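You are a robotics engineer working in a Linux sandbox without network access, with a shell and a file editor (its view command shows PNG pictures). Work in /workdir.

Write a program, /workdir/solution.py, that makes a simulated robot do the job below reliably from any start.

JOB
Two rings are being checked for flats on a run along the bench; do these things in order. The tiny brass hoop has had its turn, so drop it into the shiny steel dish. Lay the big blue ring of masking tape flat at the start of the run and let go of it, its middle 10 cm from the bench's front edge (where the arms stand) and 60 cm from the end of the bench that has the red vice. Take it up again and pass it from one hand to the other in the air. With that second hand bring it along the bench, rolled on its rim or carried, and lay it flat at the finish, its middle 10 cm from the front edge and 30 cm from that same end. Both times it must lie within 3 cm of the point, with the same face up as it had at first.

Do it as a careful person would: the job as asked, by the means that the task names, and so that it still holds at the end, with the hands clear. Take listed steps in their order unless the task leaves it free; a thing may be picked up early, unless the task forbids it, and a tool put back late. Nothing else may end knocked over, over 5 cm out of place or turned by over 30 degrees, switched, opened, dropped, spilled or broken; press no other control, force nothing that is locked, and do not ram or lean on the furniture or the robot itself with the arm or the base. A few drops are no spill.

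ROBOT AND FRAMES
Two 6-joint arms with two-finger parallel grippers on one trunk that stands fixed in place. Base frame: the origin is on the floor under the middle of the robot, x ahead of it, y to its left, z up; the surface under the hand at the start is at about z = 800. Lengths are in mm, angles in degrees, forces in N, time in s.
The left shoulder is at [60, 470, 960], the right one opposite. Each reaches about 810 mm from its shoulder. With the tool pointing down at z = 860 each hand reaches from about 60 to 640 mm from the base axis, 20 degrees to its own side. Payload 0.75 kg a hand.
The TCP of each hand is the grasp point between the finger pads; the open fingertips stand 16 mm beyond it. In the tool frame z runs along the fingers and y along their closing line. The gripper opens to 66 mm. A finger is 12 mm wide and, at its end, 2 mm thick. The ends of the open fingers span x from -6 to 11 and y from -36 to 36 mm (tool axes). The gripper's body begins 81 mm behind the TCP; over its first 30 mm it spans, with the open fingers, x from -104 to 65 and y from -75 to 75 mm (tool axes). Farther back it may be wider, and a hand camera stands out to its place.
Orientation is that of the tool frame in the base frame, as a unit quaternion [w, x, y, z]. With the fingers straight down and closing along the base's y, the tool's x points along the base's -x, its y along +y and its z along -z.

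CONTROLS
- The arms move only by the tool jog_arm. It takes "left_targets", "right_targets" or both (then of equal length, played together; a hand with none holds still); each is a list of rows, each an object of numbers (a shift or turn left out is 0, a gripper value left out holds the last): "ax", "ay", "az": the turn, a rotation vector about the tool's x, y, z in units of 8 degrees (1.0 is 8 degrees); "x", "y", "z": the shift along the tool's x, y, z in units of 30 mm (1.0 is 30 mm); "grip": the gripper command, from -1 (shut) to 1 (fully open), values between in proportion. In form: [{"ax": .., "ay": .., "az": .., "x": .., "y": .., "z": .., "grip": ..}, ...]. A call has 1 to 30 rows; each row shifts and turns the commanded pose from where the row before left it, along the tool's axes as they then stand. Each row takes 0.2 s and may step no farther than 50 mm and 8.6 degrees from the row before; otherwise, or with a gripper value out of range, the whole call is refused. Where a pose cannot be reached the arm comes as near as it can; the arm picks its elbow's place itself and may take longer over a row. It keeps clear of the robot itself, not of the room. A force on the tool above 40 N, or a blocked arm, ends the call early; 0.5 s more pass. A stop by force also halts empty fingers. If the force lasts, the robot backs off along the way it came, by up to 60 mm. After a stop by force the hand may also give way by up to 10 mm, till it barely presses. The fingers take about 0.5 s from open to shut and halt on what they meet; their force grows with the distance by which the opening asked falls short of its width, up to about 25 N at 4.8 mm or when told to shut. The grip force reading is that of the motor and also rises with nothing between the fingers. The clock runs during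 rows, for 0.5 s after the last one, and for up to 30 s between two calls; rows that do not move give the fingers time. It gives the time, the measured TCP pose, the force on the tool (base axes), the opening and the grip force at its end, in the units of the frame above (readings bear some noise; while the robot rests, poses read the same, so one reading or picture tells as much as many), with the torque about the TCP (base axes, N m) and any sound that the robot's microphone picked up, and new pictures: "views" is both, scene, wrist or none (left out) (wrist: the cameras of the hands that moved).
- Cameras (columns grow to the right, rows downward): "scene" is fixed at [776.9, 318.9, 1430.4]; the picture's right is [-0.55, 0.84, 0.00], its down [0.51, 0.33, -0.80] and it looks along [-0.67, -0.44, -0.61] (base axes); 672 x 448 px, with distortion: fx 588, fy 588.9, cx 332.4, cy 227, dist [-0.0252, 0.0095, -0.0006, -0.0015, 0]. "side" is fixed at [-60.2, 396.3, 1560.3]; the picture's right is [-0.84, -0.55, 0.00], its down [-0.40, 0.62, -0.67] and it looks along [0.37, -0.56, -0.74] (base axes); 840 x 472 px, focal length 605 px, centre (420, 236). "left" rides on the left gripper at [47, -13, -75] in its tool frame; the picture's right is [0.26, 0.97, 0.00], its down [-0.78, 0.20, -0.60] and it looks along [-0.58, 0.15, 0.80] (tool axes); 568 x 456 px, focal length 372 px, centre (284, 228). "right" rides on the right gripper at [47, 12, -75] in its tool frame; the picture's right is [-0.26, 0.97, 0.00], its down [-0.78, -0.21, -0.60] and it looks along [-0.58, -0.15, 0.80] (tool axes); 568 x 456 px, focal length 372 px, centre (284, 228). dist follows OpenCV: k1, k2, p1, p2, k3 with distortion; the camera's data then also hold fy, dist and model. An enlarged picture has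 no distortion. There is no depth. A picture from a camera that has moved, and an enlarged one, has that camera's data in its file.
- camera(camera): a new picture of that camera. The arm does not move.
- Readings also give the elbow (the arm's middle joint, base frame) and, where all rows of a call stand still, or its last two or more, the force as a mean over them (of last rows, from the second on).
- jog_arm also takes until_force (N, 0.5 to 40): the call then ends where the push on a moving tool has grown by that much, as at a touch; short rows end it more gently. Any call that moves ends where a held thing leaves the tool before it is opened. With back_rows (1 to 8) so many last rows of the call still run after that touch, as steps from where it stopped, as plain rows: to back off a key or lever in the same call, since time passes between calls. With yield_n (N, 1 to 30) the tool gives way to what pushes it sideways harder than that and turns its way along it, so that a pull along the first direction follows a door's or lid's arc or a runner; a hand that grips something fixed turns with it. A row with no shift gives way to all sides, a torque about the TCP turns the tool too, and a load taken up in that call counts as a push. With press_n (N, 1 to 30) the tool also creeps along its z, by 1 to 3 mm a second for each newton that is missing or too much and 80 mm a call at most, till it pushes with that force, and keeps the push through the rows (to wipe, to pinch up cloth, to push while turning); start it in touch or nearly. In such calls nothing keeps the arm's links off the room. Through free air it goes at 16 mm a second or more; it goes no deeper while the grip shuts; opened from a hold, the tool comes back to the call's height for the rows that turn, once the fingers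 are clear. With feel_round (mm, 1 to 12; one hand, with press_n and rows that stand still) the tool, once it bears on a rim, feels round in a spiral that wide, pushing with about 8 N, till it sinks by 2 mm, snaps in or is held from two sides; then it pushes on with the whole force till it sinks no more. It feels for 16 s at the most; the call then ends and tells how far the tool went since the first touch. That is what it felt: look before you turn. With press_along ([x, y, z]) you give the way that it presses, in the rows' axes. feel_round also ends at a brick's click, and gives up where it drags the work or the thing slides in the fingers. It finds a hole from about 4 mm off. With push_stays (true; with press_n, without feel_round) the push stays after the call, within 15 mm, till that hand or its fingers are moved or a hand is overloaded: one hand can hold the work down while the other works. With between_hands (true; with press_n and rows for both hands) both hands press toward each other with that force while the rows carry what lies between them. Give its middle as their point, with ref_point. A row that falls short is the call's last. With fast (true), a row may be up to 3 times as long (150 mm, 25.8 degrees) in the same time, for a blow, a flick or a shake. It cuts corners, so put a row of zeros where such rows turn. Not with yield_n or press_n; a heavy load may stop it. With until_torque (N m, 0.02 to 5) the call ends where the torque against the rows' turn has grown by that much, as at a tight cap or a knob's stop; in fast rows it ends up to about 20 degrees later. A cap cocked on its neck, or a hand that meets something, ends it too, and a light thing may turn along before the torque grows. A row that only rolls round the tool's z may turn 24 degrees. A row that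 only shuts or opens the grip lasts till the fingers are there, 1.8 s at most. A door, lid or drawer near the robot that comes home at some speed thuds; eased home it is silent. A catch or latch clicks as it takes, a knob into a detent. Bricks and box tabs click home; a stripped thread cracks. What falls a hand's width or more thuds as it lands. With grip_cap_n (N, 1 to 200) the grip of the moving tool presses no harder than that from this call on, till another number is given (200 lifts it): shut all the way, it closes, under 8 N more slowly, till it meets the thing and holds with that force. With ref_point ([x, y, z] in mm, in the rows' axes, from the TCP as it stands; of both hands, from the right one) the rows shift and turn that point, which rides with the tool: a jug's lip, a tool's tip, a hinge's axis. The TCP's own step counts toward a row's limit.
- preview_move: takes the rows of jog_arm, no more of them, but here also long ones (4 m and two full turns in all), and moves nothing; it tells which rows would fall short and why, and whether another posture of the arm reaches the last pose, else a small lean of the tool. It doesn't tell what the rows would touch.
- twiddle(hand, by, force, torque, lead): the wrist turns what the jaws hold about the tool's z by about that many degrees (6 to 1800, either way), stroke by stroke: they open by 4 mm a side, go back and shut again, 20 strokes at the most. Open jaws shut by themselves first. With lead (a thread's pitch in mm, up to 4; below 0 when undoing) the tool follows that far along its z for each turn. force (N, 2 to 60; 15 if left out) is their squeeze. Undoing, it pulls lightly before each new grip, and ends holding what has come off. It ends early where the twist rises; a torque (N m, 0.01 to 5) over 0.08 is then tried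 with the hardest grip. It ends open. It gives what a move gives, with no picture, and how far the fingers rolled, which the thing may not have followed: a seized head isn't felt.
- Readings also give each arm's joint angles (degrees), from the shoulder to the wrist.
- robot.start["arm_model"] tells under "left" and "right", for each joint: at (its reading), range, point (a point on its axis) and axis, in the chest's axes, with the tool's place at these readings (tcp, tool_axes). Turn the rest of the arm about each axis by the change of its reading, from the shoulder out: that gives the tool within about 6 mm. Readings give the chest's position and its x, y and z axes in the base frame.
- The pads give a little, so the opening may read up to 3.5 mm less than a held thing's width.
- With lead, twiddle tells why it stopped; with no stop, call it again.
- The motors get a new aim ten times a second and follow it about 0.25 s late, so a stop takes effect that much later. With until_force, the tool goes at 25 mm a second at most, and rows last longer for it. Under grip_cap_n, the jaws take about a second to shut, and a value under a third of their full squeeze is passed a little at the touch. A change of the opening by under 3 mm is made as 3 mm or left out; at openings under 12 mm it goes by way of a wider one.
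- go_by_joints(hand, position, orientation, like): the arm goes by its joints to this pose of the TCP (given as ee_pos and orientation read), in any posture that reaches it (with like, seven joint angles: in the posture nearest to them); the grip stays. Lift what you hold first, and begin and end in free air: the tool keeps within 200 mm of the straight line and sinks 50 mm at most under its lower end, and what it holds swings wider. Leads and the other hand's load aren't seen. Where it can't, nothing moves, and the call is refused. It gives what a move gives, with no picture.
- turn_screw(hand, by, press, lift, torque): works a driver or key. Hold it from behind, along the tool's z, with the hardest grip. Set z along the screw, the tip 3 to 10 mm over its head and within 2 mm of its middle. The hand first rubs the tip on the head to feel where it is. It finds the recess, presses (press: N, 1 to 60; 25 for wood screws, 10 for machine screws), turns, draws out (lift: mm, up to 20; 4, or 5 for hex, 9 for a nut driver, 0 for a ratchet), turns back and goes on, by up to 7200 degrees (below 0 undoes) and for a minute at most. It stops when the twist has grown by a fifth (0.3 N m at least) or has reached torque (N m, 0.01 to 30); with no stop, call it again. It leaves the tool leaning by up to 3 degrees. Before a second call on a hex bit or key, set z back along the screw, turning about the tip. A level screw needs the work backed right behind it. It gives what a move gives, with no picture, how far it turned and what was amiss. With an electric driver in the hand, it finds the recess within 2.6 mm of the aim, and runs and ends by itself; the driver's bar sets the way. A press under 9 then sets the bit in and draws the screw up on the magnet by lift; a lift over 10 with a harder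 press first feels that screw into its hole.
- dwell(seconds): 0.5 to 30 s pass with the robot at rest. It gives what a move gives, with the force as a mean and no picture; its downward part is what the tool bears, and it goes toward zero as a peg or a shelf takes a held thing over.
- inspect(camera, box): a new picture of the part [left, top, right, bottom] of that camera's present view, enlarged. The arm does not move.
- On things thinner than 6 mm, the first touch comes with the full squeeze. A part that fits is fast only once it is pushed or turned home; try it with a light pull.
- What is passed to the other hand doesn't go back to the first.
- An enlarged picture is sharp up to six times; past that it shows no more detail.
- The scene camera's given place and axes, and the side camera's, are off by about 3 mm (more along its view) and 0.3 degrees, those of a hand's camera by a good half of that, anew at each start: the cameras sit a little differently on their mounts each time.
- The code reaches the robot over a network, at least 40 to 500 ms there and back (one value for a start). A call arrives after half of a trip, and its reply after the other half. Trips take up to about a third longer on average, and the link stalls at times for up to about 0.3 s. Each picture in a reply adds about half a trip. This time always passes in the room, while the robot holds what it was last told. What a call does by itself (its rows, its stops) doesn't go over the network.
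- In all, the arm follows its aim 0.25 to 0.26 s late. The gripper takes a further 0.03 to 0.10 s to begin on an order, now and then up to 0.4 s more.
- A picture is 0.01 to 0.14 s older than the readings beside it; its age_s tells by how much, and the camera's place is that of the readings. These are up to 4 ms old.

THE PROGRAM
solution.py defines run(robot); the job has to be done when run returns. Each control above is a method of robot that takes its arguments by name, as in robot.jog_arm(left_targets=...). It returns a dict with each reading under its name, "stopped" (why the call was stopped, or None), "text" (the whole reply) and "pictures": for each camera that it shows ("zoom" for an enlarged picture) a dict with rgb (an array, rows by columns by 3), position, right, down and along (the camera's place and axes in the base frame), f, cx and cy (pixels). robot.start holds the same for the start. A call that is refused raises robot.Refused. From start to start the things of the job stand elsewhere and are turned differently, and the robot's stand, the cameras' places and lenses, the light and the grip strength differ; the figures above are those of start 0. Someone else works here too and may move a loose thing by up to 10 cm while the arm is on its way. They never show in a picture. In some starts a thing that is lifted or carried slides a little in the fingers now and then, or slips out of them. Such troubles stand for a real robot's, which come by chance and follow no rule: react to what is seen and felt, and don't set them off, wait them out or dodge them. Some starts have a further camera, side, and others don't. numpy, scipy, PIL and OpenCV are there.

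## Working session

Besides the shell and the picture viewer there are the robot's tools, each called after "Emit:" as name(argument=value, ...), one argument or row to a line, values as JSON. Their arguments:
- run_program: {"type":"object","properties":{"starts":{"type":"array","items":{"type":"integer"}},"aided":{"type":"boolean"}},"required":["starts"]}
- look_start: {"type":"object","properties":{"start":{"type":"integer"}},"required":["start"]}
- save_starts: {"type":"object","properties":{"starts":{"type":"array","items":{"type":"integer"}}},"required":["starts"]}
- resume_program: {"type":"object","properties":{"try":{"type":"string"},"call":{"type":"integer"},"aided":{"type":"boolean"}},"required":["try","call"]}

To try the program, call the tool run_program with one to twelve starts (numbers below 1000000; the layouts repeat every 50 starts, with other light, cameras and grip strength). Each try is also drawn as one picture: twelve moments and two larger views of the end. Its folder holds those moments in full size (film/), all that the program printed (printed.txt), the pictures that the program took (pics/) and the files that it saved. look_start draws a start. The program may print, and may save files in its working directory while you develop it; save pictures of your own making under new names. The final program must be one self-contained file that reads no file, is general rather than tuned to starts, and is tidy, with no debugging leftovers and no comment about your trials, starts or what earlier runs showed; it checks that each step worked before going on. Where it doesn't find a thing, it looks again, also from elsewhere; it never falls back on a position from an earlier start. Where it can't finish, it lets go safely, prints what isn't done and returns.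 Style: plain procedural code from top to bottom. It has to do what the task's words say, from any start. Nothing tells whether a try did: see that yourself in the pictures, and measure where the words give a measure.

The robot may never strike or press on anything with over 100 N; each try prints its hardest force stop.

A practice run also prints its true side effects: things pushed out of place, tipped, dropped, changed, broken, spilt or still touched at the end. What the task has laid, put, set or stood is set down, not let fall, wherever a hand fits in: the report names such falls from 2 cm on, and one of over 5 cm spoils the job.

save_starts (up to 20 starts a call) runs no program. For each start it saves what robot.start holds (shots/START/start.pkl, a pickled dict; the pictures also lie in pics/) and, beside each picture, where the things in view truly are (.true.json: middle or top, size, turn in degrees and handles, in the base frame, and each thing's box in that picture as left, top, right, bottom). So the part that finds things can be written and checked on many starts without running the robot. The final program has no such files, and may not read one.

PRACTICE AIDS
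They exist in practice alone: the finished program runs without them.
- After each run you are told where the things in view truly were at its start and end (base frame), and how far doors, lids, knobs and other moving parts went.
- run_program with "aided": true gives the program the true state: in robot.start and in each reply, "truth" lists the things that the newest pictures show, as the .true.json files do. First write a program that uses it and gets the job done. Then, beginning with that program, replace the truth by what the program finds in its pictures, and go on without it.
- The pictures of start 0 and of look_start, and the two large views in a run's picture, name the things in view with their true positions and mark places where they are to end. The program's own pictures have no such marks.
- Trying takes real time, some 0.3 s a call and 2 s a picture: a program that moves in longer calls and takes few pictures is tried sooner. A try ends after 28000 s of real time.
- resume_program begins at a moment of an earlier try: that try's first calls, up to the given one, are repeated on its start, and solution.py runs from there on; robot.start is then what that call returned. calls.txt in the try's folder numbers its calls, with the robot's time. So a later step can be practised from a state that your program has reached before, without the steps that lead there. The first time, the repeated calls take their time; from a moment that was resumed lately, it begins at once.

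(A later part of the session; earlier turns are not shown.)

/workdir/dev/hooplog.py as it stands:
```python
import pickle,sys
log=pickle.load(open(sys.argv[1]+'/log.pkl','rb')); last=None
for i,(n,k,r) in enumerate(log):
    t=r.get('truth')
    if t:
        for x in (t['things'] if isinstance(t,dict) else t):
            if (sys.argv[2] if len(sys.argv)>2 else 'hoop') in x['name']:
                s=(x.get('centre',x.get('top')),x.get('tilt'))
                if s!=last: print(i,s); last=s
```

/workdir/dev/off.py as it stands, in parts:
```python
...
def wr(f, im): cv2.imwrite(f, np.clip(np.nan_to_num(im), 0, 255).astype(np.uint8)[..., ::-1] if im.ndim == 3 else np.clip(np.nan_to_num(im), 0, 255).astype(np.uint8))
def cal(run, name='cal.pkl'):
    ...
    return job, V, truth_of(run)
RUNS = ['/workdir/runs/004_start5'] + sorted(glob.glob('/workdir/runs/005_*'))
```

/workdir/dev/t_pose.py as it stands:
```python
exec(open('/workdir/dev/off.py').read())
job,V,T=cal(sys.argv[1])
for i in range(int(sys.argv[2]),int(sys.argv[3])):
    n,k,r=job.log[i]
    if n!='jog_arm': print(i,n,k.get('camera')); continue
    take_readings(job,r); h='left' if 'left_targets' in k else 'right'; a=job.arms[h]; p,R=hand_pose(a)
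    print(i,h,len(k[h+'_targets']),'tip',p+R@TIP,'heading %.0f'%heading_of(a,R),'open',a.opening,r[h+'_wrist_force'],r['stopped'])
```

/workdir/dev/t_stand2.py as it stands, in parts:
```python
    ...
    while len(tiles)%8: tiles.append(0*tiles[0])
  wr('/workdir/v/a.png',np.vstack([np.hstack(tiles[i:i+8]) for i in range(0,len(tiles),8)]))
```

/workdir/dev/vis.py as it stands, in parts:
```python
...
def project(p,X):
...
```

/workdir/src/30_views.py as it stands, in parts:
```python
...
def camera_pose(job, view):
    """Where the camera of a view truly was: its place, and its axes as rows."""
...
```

Emit:
run_program(
  starts=[101,104,110,116,119,127,133,137],
  aided=true,
)

```text
start 101: the program ran to its end; ended at 413 s after 164 calls; force stops 0; side effects: none; picture: runs/030_start101/film.png
truly, at the start (base frame, mm): mast hoop middle [344.0, 91.0, 801.0], turned -170.0 degrees; parts dish top [404.0, -27.0, 810.0], turned 24.0 degrees; masking tape middle [433.0, -192.0, 812.0], turned -74.0 degrees; bench front strip top [370.0, -500.0, 800.0], turned -90.0 degrees; steel parts dish middle [404.0, -27.0, 815.0], turned 24.0 degrees; vice knob middle [546.0, 290.0, 830.0], turned to 0.0 degrees (shut 0.0, open 2160.0); vice jaw middle [613.0, 290.0, 844.0], slid to 0.0 (shut 0.0, open 18.0); marker cap middle [605.0, -274.0, 807.0], turned 156.0 degrees; glue tube cap middle [586.0, -329.0, 810.0], turned -141.0 degrees; pin vice middle [571.0, -359.0, 810.0], turned -22.0 degrees; steel rule middle [611.0, -280.0, 803.0], turned 151.0 degrees; glue tube middle [598.0, -344.0, 807.0], turned -141.0 degrees; flat marker middle [657.0, -297.0, 807.0], turned 156.0 degrees; pencil middle [675.0, -50.0, 804.0], turned -86.0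 degrees; lime strip middle [656.0, -318.0, 804.0], turned 151.0 degrees; paper scrap middle [645.0, -352.0, 804.0], its own corners [[620.0, -340.0, 803.0], [624.0, -387.0, 803.0], [684.0, -362.0, 804.0], [664.0, -331.0, 806.0]], 100% lying open
truly, at the end (base frame, mm): mast hoop middle [383.0, -7.0, 811.0], turned 34.0 degrees; parts dish top [404.0, -27.0, 810.0], turned 24.0 degrees; masking tape middle [433.0, -192.0, 812.0], turned -74.0 degrees; bench front strip top [370.0, -500.0, 800.0], turned -90.0 degrees
truly, parts that move: vice knob turns from 0 (shut) to 2160 (open) degrees: 0 at the start, 0 to 0 on the way, 0 at the end; vice jaw slides from 0 (shut) to 18 (open) mm: 0 at the start, 0 to 0 on the way, 0 at the end; sanding disc turns from 0 (shut) to 360 (open) degrees: 0 at the start, 0 to 0 on the way, 0 at the end; sander switch turns from -12 (shut) to 12 (open) degrees: -12 at the start, -12 to -12 on the way, -12 at the end
127 ('  [!]', 'stopped in row 10 (left hand): the held thing left the tool; the commanded pose
159 ('Stopped because of a test. Not done: laying the roll at the start; passing the roll from
cpu 82 s

start 104: the program ran to its end; ended at 497 s after 218 calls; force stops 0; side effects: none; picture: runs/030_start104/film.png
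truly, at the start (base frame, mm): mast hoop middle [270.0, 68.0, 801.0], turned 130.0 degrees; parts dish top [422.0, 0.0, 810.0], turned -107.0 degrees; masking tape middle [440.0, -228.0, 812.0], turned 96.0 degrees; bench front strip top [370.0, -500.0, 800.0], turned -90.0 degrees; steel parts dish middle [422.0, 0.0, 815.0], turned -107.0 degrees; vice knob middle [546.0, 290.0, 830.0], turned to 0.0 degrees (shut 0.0, open 2160.0); marker cap middle [605.0, -274.0, 807.0], turned 156.0 degrees; pin vice middle [571.0, -359.0, 810.0], turned -22.0 degrees; glue tube cap middle [586.0, -329.0, 810.0], turned -141.0 degrees; steel rule middle [611.0, -280.0, 803.0], turned 151.0 degrees; glue tube middle [598.0, -344.0, 807.0], turned -141.0 degrees
truly, at the end (base frame, mm): mast hoop middle [373.0, 18.0, 801.0], turned 11.0 degrees; parts dish top [422.0, 0.0, 810.0], turned -107.0 degrees; masking tape middle [440.0, -228.0, 812.0], turned 96.0 degrees; bench front strip top [370.0, -500.0, 800.0], turned -90.0 degrees
truly, parts that move: vice knob turns from 0 (shut) to 2160 (open) degrees: 0 at the start, 0 to 0 on the way, 0 at the end; vice jaw slides from 0 (shut) to 18 (open) mm: 0 at the start, 0 to 0 on the way, 0 at the end; sanding disc turns from 0 (shut) to 360 (open) degrees: 0 at the start, 0 to 0 on the way, 0 at the end
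213 ('Stopped because the hoop does not stay in the fingers. Not done: dropping the hoop into 
cpu 84 s

start 110: the program ran to its end; ended at 334 s after 131 calls; force stops 0; side effects: none; picture: runs/030_start110/film.png
truly, at the start (base frame, mm): mast hoop middle [314.0, -57.0, 801.0], turned 81.0 degrees; parts dish top [488.0, -35.0, 810.0], turned 16.0 degrees; masking tape middle [450.0, -190.0, 812.0], turned -90.0 degrees; bench front strip top [370.0, -500.0, 800.0], turned -90.0 degrees; steel parts dish middle [488.0, -35.0, 815.0], turned 16.0 degrees; marker cap middle [605.0, -273.0, 807.0], turned 156.0 degrees; glue tube cap middle [586.0, -329.0, 810.0], turned -141.0 degrees; pin vice middle [571.0, -359.0, 810.0], turned -22.0 degrees; steel rule middle [611.0, -280.0, 803.0], turned 151.0 degrees; glue tube middle [598.0, -344.0, 807.0], turned -141.0 degrees; vice knob middle [546.0, 290.0, 830.0], turned to 0.0 degrees (shut 0.0, open 2160.0); flat marker middle [657.0, -297.0, 807.0], turned 156.0 degrees
truly, at the end (base frame, mm): mast hoop middle [475.0, -52.0, 811.0], turned 60.0 degrees; parts dish top [488.0, -35.0, 810.0], turned 16.0 degrees; masking tape middle [450.0, -190.0, 812.0], turned -90.0 degrees; bench front strip top [370.0, -500.0, 800.0], turned -90.0 degrees
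truly, parts that move: vice knob turns from 0 (shut) to 2160 (open) degrees: 0 at the start, 0 to 0 on the way, 0 at the end; vice jaw slides from 0 (shut) to 18 (open) mm: 0 at the start, 0 to 0 on the way, 0 at the end; sanding disc turns from 0 (shut) to 360 (open) degrees: 0 at the start, 0 to 0 on the way, 0 at the end; sander switch turns from -12 (shut) to 12 (open) degrees: -12 at the start, -12 to -12 on the way, -12 at the end
126 ('Stopped because of a test. Not done: laying the roll at the start; passing the roll from
cpu 78 s

start 116: the program ran to its end; ended at 491 s after 131 calls; force stops 0; side effects: none; picture: runs/030_start116/film.png
truly, at the start (base frame, mm): mast hoop middle [358.0, -140.0, 801.0], turned 48.0 degrees; parts dish top [413.0, 73.0, 810.0], turned -99.0 degrees; masking tape middle [500.0, -140.0, 812.0], turned -90.0 degrees; bench front strip top [420.0, -450.0, 800.0], turned -90.0 degrees; steel parts dish middle [413.0, 73.0, 815.0], turned -99.0 degrees; vice knob middle [596.0, 340.0, 830.0], turned to 0.0 degrees (shut 0.0, open 2160.0); pin vice middle [621.0, -309.0, 810.0], turned -22.0 degrees; marker cap middle [655.0, -223.0, 807.0], turned 156.0 degrees; glue tube cap middle [636.0, -279.0, 810.0], turned -141.0 degrees; steel rule middle [661.0, -230.0, 803.0], turned 151.0 degrees; glue tube middle [648.0, -294.0, 807.0], turned -141.0 degrees; vice jaw middle [663.0, 340.0, 844.0], slid to 0.0 (shut 0.0, open 18.0); flat marker middle [707.0, -247.0, 807.0], turned 156.0 degrees
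truly, at the end (base frame, mm): parts dish top [413.0, 73.0, 810.0], turned -99.0 degrees; masking tape middle [500.0, -140.0, 812.0], turned -90.0 degrees; bench front strip top [420.0, -450.0, 800.0], turned -90.0 degrees
truly, parts that move: vice knob turns from 0 (shut) to 2160 (open) degrees: 0 at the start, 0 to 0 on the way, 0 at the end; vice jaw slides from 0 (shut) to 18 (open) mm: 0 at the start, 0 to 0 on the way, 0 at the end; sanding disc turns from 0 (shut) to 360 (open) degrees: 0 at the start, 0 to 0 on the way, 0 at the end
127 ('Stopped because the hoop lies where no hand can take it. Not done: dropping the hoop int
cpu 194 s

start 119: the program ran to its end; ended at 319 s after 130 calls; force stops 0; side effects: none; picture: runs/030_start119/film.png
truly, at the start (base frame, mm): mast hoop middle [319.0, -166.0, 801.0], turned 73.0 degrees; parts dish top [333.0, -61.0, 810.0], turned 4.0 degrees; masking tape middle [450.0, -190.0, 812.0], turned -90.0 degrees; bench front strip top [370.0, -500.0, 800.0], turned -90.0 degrees; steel parts dish middle [333.0, -61.0, 815.0], turned 4.0 degrees; pin vice middle [571.0, -359.0, 810.0], turned -22.0 degrees; glue tube cap middle [586.0, -329.0, 810.0], turned -141.0 degrees; marker cap middle [605.0, -274.0, 807.0], turned 156.0 degrees; steel rule middle [611.0, -280.0, 803.0], turned 151.0 degrees; glue tube middle [598.0, -344.0, 807.0], turned -141.0 degrees; flat marker middle [657.0, -297.0, 807.0], turned 156.0 degrees; lime strip middle [656.0, -318.0, 804.0], turned 151.0 degrees; black bottle cap middle [639.0, -375.0, 807.0], turned -90.0 degrees; paper scrap middle [645.0, -352.0, 804.0], its own corners [[620.0, -340.0, 803.0], [624.0, -387.0, 803.0], [684.0, -362.0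, 804.0], [664.0, -331.0, 806.0]], 100% lying open; nail file middle [632.0, -401.0, 805.0], turned -12.0 degrees; narrow lime strip middle [674.0, -335.0, 804.0], turned 151.0 degrees
truly, at the end (base frame, mm): mast hoop middle [319.0, -86.0, 811.0], turned -134.0 degrees; parts dish top [333.0, -61.0, 810.0], turned 4.0 degrees; masking tape middle [450.0, -190.0, 812.0], turned -90.0 degrees; bench front strip top [370.0, -500.0, 800.0], turned -90.0 degrees
truly, parts that move: vice knob turns from 0 (shut) to 2160 (open) degrees: 0 at the start, 0 to 0 on the way, 0 at the end; vice jaw slides from 0 (shut) to 18 (open) mm: 0 at the start, 0 to 0 on the way, 0 at the end
125 ('Stopped because of a test. Not done: laying the roll at the start; passing the roll from
cpu 78 s

start 127: the program ran to its end; ended at 502 s after 226 calls; force stops 0; side effects: none; picture: runs/030_start127/film.png
truly, at the start (base frame, mm): mast hoop middle [204.0, -102.0, 801.0], turned 96.0 degrees; parts dish top [399.0, 2.0, 810.0], turned -151.0 degrees; masking tape middle [382.0, -144.0, 812.0], turned 84.0 degrees; bench front strip top [320.0, -500.0, 800.0], turned -90.0 degrees; steel parts dish middle [399.0, 2.0, 815.0], turned -151.0 degrees; vice knob middle [496.0, 290.0, 830.0], turned to 0.0 degrees (shut 0.0, open 2160.0); pin vice middle [521.0, -359.0, 810.0], turned -22.0 degrees; marker cap middle [555.0, -273.0, 807.0], turned 156.0 degrees; glue tube cap middle [536.0, -329.0, 810.0], turned -141.0 degrees; steel rule middle [561.0, -280.0, 803.0], turned 151.0 degrees; vice jaw middle [563.0, 290.0, 844.0], slid to 0.0 (shut 0.0, open 18.0); glue tube middle [548.0, -344.0, 807.0], turned -141.0 degrees; pencil middle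 [625.0, -50.0, 804.0], turned -86.0 degrees
truly, at the end (base frame, mm): mast hoop middle [346.0, -2.0, 801.0], turned 102.0 degrees; parts dish top [399.0, 2.0, 810.0], turned -151.0 degrees; masking tape middle [382.0, -144.0, 812.0], turned 84.0 degrees
truly, parts that move: vice knob turns from 0 (shut) to 2160 (open) degrees: 0 at the start, 0 to 0 on the way, 0 at the end; vice jaw slides from 0 (shut) to 18 (open) mm: 0 at the start, 0 to 0 on the way, 0 at the end; sanding disc turns from 0 (shut) to 360 (open) degrees: 0 at the start, 0 to 0 on the way, 0 at the end
221 ('Stopped because the hoop does not stay in the fingers. Not done: dropping the hoop into 
cpu 80 s

start 133: the program ran to its end; ended at 410 s after 184 calls; force stops 0; side effects: none; picture: runs/030_start133/film.png
truly, at the start (base frame, mm): parts dish top [472.0, 67.0, 810.0], turned 3.0 degrees; masking tape middle [445.0, -227.0, 812.0], turned 80.0 degrees; bench front strip top [370.0, -500.0, 800.0], turned -90.0 degrees; steel parts dish middle [472.0, 67.0, 815.0], turned 3.0 degrees; vice knob middle [546.0, 290.0, 830.0], turned to 0.0 degrees (shut 0.0, open 2160.0); vice jaw middle [613.0, 290.0, 844.0], slid to 0.0 (shut 0.0, open 18.0); marker cap middle [605.0, -274.0, 807.0], turned 156.0 degrees; pin vice middle [571.0, -359.0, 810.0], turned -22.0 degrees; glue tube cap middle [586.0, -329.0, 810.0], turned -141.0 degrees; steel rule middle [611.0, -280.0, 803.0], turned 151.0 degrees; glue tube middle [598.0, -344.0, 807.0], turned -141.0 degrees
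truly, at the end (base frame, mm): 
truly, parts that move: vice knob turns from 0 (shut) to 2160 (open) degrees: 0 at the start, 0 to 0 on the way, 0 at the end; vice jaw slides from 0 (shut) to 18 (open) mm: 0 at the start, 0 to 0 on the way, 0 at the end; sanding disc turns from 0 (shut) to 360 (open) degrees: 0 at the start, 0 to 0 on the way, 0 at the end; sander switch turns from -12 (shut) to 12 (open) degrees: -12 at the start, -12 to -12 on the way, -12 at the end
179 ('Stopped because the hoop lies where no hand can take it. Not done: dropping the hoop int
cpu 83 s

start 137: the program ran to its end; ended at 338 s after 127 calls; force stops 0; side effects: none; picture: runs/030_start137/film.png
truly, at the start (base frame, mm): mast hoop middle [223.0, 24.0, 801.0], turned -165.0 degrees; parts dish top [317.0, -70.0, 810.0], turned -66.0 degrees; masking tape middle [395.0, -232.0, 812.0], turned 95.0 degrees; bench front strip top [320.0, -500.0, 800.0], turned -90.0 degrees; steel parts dish middle [317.0, -70.0, 815.0], turned -66.0 degrees; vice knob middle [496.0, 290.0, 830.0], turned to 0.0 degrees (shut 0.0, open 2160.0); vice jaw middle [563.0, 290.0, 844.0], slid to 0.0 (shut 0.0, open 18.0); pencil middle [625.0, -50.0, 804.0], turned -86.0 degrees; marker cap middle [555.0, -273.0, 807.0], turned 156.0 degrees; glue tube cap middle [536.0, -329.0, 810.0], turned -141.0 degrees; pin vice middle [521.0, -359.0, 810.0], turned -22.0 degrees; steel rule middle [561.0, -280.0, 803.0], turned 151.0 degrees; glue tube middle [548.0, -344.0, 807.0], turned -141.0 degrees; sanding block middle [720.0, 180.0, 815.0], turned -10.0 degrees; sanding disc middle [750.0, -20.0, 885.0], turned to 0.0 degrees (shut 0.0, open 360.0); flat marker middle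 [607.0, -297.0, 807.0], turned 156.0 degrees
truly, at the end (base frame, mm): mast hoop middle [303.0, -86.0, 811.0], turned -39.0 degrees; parts dish top [317.0, -70.0, 810.0], turned -66.0 degrees; masking tape middle [395.0, -232.0, 812.0], turned 95.0 degrees; bench front strip top [320.0, -500.0, 800.0], turned -90.0 degrees
truly, parts that move: vice knob turns from 0 (shut) to 2160 (open) degrees: 0 at the start, 0 to 0 on the way, 0 at the end; vice jaw slides from 0 (shut) to 18 (open) mm: 0 at the start, 0 to 0 on the way, 0 at the end; sanding disc turns from 0 (shut) to 360 (open) degrees: 0 at the start, 0 to 0 on the way, 0 at the end
122 ('Stopped because of a test. Not done: laying the roll at the start; passing the roll from
cpu 75 s
```

```bash
cd /workdir && for r in runs/030_*; do echo $r; grep -E "INJECT|pinch|topple|rim|Done|Stopped" $r/dbg.txt | cut -c1-90; done
```

```text
runs/030_start101
 39 pinch left 0 0 1.19
 49 INJECT drop 61.65 [375.   28.6 858. ]
 68 on rim hoop in dish 0.0 [345.3 -84.5 800. ]
 71 pinch left 60 12 5.7
 86 INJECT drop 66.6 [423.2  39.  858. ]
105 on rim hoop in dish 0.0 [345.3 -84.7 800. ]
108 pinch left 75 0 3.31
137 topple 0.04 2.61 [427.2  40.4 800. ] 60
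140 pinch left 75 0 3.03
151 INJECT drop 36.75 [383.9   5.  858. ]
159 Done: dropping the hoop into the dish.
159 Stopped because of a test. Not done: laying the roll at the start; passing the roll fr
runs/030_start104
 40 pinch left 0 0 1.09
 50 INJECT drop 63.26 [366.4  28.6 858. ]
 71 on rim hoop in dish 0.0 [362.3 -61.  800. ]
 74 pinch left -30 0 1.76
 91 INJECT drop 63.78 [362.8  22.8 858. ]
112 on rim hoop in dish 0.0 [363.8 -59.6 800. ]
115 pinch left 75 0 3.84
128 topple 0.0 0.49 [326.4 -29.8 800. ] 0
131 pinch left 75 0 3.82
144 topple 0.0 0.52 [326.5 -29.8 800. ] 0
147 pinch left 75 0 3.83
160 topple 0.0 0.35 [326.4 -29.9 800. ] 0
163 pinch left 75 0 4.02
177 topple 0.0 0.49 [325.9 -29.5 800. ] 0
180 pinch left 75 0 3.77
193 topple 0.0 0.47 [326.6 -30.  800. ] 0
196 pinch left 75 0 3.85
210 topple 0.0 0.38 [326.4 -29.8 800. ] 0
213 Stopped because the hoop does not stay in the fingers. Not done: dropping the hoop int
runs/030_start110
 37 pinch right 0 0 1.22
 55 INJECT drop 58.66 [429.9 -41.9 858. ]
 70 on rim hoop in dish 0.0 [430.2 -93.8 800. ]
 73 pinch right 0 0 2.25
 91 INJECT drop 71.67 [424.4 -63.7 858. ]
106 on rim hoop in dish 0.0 [430.1 -93.7 800. ]
109 pinch right 30 0 3.75
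119 INJECT drop 22.8 [477.2 -53.4 858. ]
126 Done: dropping the hoop into the dish.
126 Stopped because of a test. Not done: laying the roll at the start; passing the roll fr
runs/030_start116
 38 pinch right 0 0 2.06
 51 INJECT drop 58.25 [402.3  14.7 858. ]
 69 on rim hoop in dish 0.0 [351.6  12.4 800. ]
127 Stopped because the hoop lies where no hand can take it. Not done: dropping the hoop i
runs/030_start119
 39 pinch right 0 0 0.02
 54 INJECT drop 63.99 [ 296.4 -109.7  858. ]
 70 on rim hoop in dish 0.0 [ 275.2 -119.4  800. ]
 73 pinch right 60 -12 4.35
 86 INJECT drop 58.85 [ 318.3 -116.5  858. ]
102 on rim hoop in dish 0.0 [ 275.2 -119.5  800. ]
105 pinch right 60 0 0.21
118 INJECT drop 24.71 [322.3 -81.4 858. ]
125 Done: dropping the hoop into the dish.
125 Stopped because of a test. Not done: laying the roll at the start; passing the roll fr
runs/030_start127
 53 pinch right 0 0 1.08
 66 INJECT drop 63.27 [339.2 -16.4 858. ]
 84 on rim hoop in dish 0.0 [338.1 -52.8 800. ]
 87 pinch right 15 0 4.16
103 INJECT drop 58.85 [339.    1.9 858. ]
121 on rim hoop in dish 0.0 [338.2 -52.9 800. ]
124 pinch left 90 0 4.1
137 topple 0.0 0.8 [297.7 -45.5 800. ] 0
140 pinch left 90 0 4.03
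153 topple 0.0 0.76 [297.9 -45.5 800. ] 0
156 pinch left 90 0 4.09
169 topple 0.0 0.74 [297.7 -45.5 800. ] 0
172 pinch left 90 0 4.11
185 topple 0.0 0.81 [297.7 -45.6 800. ] 0
188 pinch left 90 0 3.99
202 topple 0.0 0.75 [298.1 -45.5 800. ] 0
205 pinch left 90 0 4.03
218 topple 0.0 0.81 [297.9 -45.5 800. ] 0
221 Stopped because the hoop does not stay in the fingers. Not done: dropping the hoop int
runs/030_start133
 38 pinch left 0 0 1.04
 50 topple 0.0 0.04 [214.6  -7.4 800. ] 0
 53 pinch left 0 0 1.24
 63 INJECT drop 74.98 [401.8  37.4 858. ]
 78 on rim hoop in dish 0.0 [410.5   6.6 800. ]
 81 pinch left -60 0 4.77
103 topple 0.32 1.28 [416.9  35.7 800. ] 135
106 pinch left -60 0 5.0
127 topple 0.35 1.34 [416.9  36.2 800. ] 135
130 pinch left -60 0 4.97
152 topple 0.19 1.03 [416.8  36.4 800. ] 120
155 pinch left -60 0 4.98
176 topple 0.11 1.19 [415.1  35.3 800. ] 135
179 Stopped because the hoop lies where no hand can take it. Not done: dropping the hoop i
runs/030_start137
 39 pinch right 0 0 0.09
 52 INJECT drop 75.97 [262.7 -16.9 858. ]
 68 on rim hoop in dish 0.0 [ 257.2 -131.1  800. ]
 71 pinch right -45 0 0.27
 83 INJECT drop 76.21 [252.5 -30.4 858. ]
 99 on rim hoop in dish 0.0 [ 256.8 -130.6  800. ]
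102 pinch right -30 0 0.11
115 INJECT drop 41.52 [287.6 -41.1 858. ]
122 Done: dropping the hoop into the dish.
122 Stopped because of a test. Not done: laying the roll at the start; passing the roll fr
```

```bash
cd /workdir; grep -v -E "held|corner" runs/030_start133/dbg.txt | cut -c1-100 | sed -n 4,42p; python dev/hooplog.py runs/030_start133; python dev/hooplog.py runs/030_start133 "steel parts"; python dev/t_pose.py runs/030_start133 39 45; python dev/t_pose.py runs/030_start133 82 96; echo; grep -v -E "held|corner" runs/030_start116/dbg.txt | cut -c1-100 | tail -22; python dev/hooplog.py runs/030_start116
```

```text
 38 find hoop 2.84 [261.6  39.6 800. ]
 38 pinch left 0 0 1.04
 41 find hoop 0.0 [241.6  19.6 800. ]
 50 topple 0.0 0.04 [214.6  -7.4 800. ] 0
 53 find hoop 1.34 [302.4 -15.4 800. ]
 53 pinch left 0 0 1.24
 57 find hoop 0.62 [301.6 -15.  800. ]
 59 find hoop 0.62 [300.9 -14.9 800. ]
 60 touch [ 0.1 -0.3 -0.3]
 61 opening 11.8
 63 INJECT drop 74.98 [401.8  37.4 858. ]
 70 find dish 1.27 [470.   66.5 800. ]
 70 find hoop in dish 0.03 [506.9  61.6 800. ]
 74 find dish 1.28 [469.9  66.3 800. ]
 74 find hoop in dish 0.03 [507.   61.5 800. ]
 78 find dish 1.57 [470.   66.1 800. ]
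 78 find hoop in dish 0.0 [452.8  96.5 800. ]
 78 on rim hoop in dish 0.0 [410.5   6.6 800. ]
 81 find hoop 0.76 [420.6  39.2 800. ]
 81 pinch left -60 0 4.77
 85 find hoop 0.44 [421.   40.7 800. ]
 92 find hoop 0.06 [423.2  38.4 800. ]
103 topple 0.32 1.28 [416.9  35.7 800. ] 135
106 find hoop 0.99 [420.   38.9 800. ]
106 pinch left -60 0 5.0
109 find hoop 0.45 [419.9  40.2 800. ]
116 find hoop 0.1 [419.6  39.7 800. ]
127 topple 0.35 1.34 [416.9  36.2 800. ] 135
130 find hoop 1.05 [420.1  38.9 800. ]
130 pinch left -60 0 4.97
134 find hoop 0.44 [419.8  40.4 800. ]
141 find hoop 0.01 [423.1  47.3 800. ]
152 topple 0.19 1.03 [416.8  36.4 800. ] 120
155 find hoop 0.63 [419.8  39.2 800. ]
155 pinch left -60 0 4.98
158 find hoop 0.36 [420.1  40.3 800. ]
165 find hoop 0.02 [423.6  39.2 800. ]
176 topple 0.11 1.19 [415.1  35.3 800. ] 135
179 find hoop 0.84 [418.5  38.2 800. ]
5 ([263.0, 41.0, 801.0], 0)
41 ([304.0, -14.0, 801.0], 0)
61 ([304.0, -12.0, 801.0], 0)
62 ([303.0, -11.0, 856.0], 1)
63 ([402.0, 40.0, 856.0], 25)
161 ([422.0, 41.0, 802.0], 170)
0 ([472.0, 67.0, 815.0], 0)
94 ([473.0, 66.0, 815.0], 0)
143 ([471.0, 63.0, 815.0], 0)
161 ([463.0, 59.0, 826.0], 26)
167 ([472.0, 62.0, 815.0], 0)
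39 left 4 tip [330.7 351.8 964.6] heading 90 open 30.0 [-8.2, 2.5, -3.8] None
40 left 27 tip [262.7  40.  854.2] heading 0 open 30.0 [-6.9, 16.2, -1.7] None
41 inspect left
42 inspect scene
43 inspect side
44 inspect left
82 left 4 tip [406.  131.1 893.5] heading -60 open 29.7 [14.3, -14.1, -0.4] None
83 left 10 tip [419.5  41.4 853.5] heading -60 open 29.7 [-17.6, 24.4, -1.8] None
84 left 4 tip [420.9  38.5 853.6] heading -60 open 29.7 [-20.1, 24.0, -2.5] None
85 inspect left
86 left 10 tip [421.3  39.7 808.2] heading -60 open 29.5 [-6.8, 5.9, 7.6] None
87 left 4 tip [421.6  39.2 808.1] heading -60 open 29.5 [3.7, -6.1, 9.5] None
88 left 4 tip [419.9  39.  804.8] heading -60 open 29.4 [4.0, -7.9, 7.5] None
89 left 4 tip [423.2  40.7 809.2] heading -60 open 29.7 [-18.2, 21.8, -0.4] None
90 left 4 tip [420.2  39.8 805.9] heading -61 open 29.5 [3.1, -4.9, 7.5] None
91 left 4 tip [419.1  40.  804.2] heading -60 open 29.2 [-0.4, -1.3, 3.6] None
92 inspect left
93 left 9 tip [418.7  44.3 850.9] heading -60 open 29.7 [-2.0, 1.5, -9.2] None
94 inspect scene
95 inspect side

 64 find dish 1.62 [411.2  72.1 800. ]
 64 find hoop in dish 0.0 [353.7  14.6 800. ]
 69 find dish 1.96 [411.1  71.9 800. ]
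 69 find hoop in dish 0.0 [353.6  14.4 800. ]
 69 on rim hoop in dish 0.0 [351.6  12.4 800. ]
 72 find hoop 0.08 [410.2  17.3 800. ]
 85 find hoop 0.24 [ 584.4 -187.   800. ]
 89 find hoop 0.24 [ 584.4 -187.   800. ]
 91 find hoop 0.24 [ 584.4 -187.   800. ]
 96 find hoop 0.24 [ 584.4 -187.   800. ]
 98 find hoop 0.24 [ 584.4 -187.   800. ]
103 find hoop 0.24 [ 584.4 -187.   800. ]
105 find hoop 0.24 [ 584.4 -187.   800. ]
109 find hoop 0.24 [ 584.4 -187.   800. ]
111 find hoop 0.24 [ 584.4 -187.   800. ]
115 find hoop 0.24 [ 584.4 -187.   800. ]
117 find hoop 0.27 [ 584.4 -186.6  800. ]
120 find hoop 0.27 [ 584.4 -186.6  800. ]
122 find hoop 0.27 [ 584.4 -186.6  800. ]
125 find hoop 0.27 [ 584.4 -186.6  800. ]
127 find hoop 0.3 [ 584.4 -226.   800. ]
127 Stopped because the hoop lies where no hand can take it. Not done: dropping the hoop into the di
0 ([358.0, -140.0, 801.0], 0)
50 ([357.0, -141.0, 855.0], 1)
51 ([406.0, 16.0, 858.0], 14)
52 ([415.0, 12.0, 807.0], 90)
```

```bash
cd /workdir && cat > dev/crops.py <<'EOF'
"""crops.py size run x y z first last [run x y z first last ...]"""
exec(open('/workdir/dev/off.py').read())
size=float(sys.argv[1]); A=sys.argv[2:]; tiles=[]
for i in range(0,len(A),6):
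    job,V,T=cal('/workdir/runs/'+A[i]); p=np.array(A[i+1:i+4],float); n=0
    for v in V:
        px=project(job,v,p); o,ax=camera_pose(job,v); d=(p-o)@ax[2]
        if int(A[i+4])<=v.call<=int(A[i+5]) and d>0 and (px>0).all() and (px<np.array(v.rgb.shape[1::-1])).all() and n<7:
            s=v.f/d; k=200/(size*s); n+=1
            t=np.clip(cv2.warpAffine(v.rgb,np.array([[k,0,100-k*px[0]],[0,k,100-k*px[1]]]),(200,200),flags=cv2.INTER_CUBIC),0,255).astype(np.uint8).copy()
            cv2.putText(t,'%s %d %s'%(A[i][9:],v.call,v.camera),(2,14),0,0.5,(0,255,0),1); tiles.append(t)
    while len(tiles)%7: tiles.append(0*tiles[0])
wr('/workdir/v/a.png',np.vstack([np.hstack(tiles[i:i+7]) for i in range(0,len(tiles),7)]))
EOF
rm -f v/a.png; python dev/crops.py 90 030_start104 373 18 801 112 130 030_start127 346 -2 801 122 137 030_start133 416 36 801 79 100 030_start116 405 15 801 54 127
```

```text
(no output)
```

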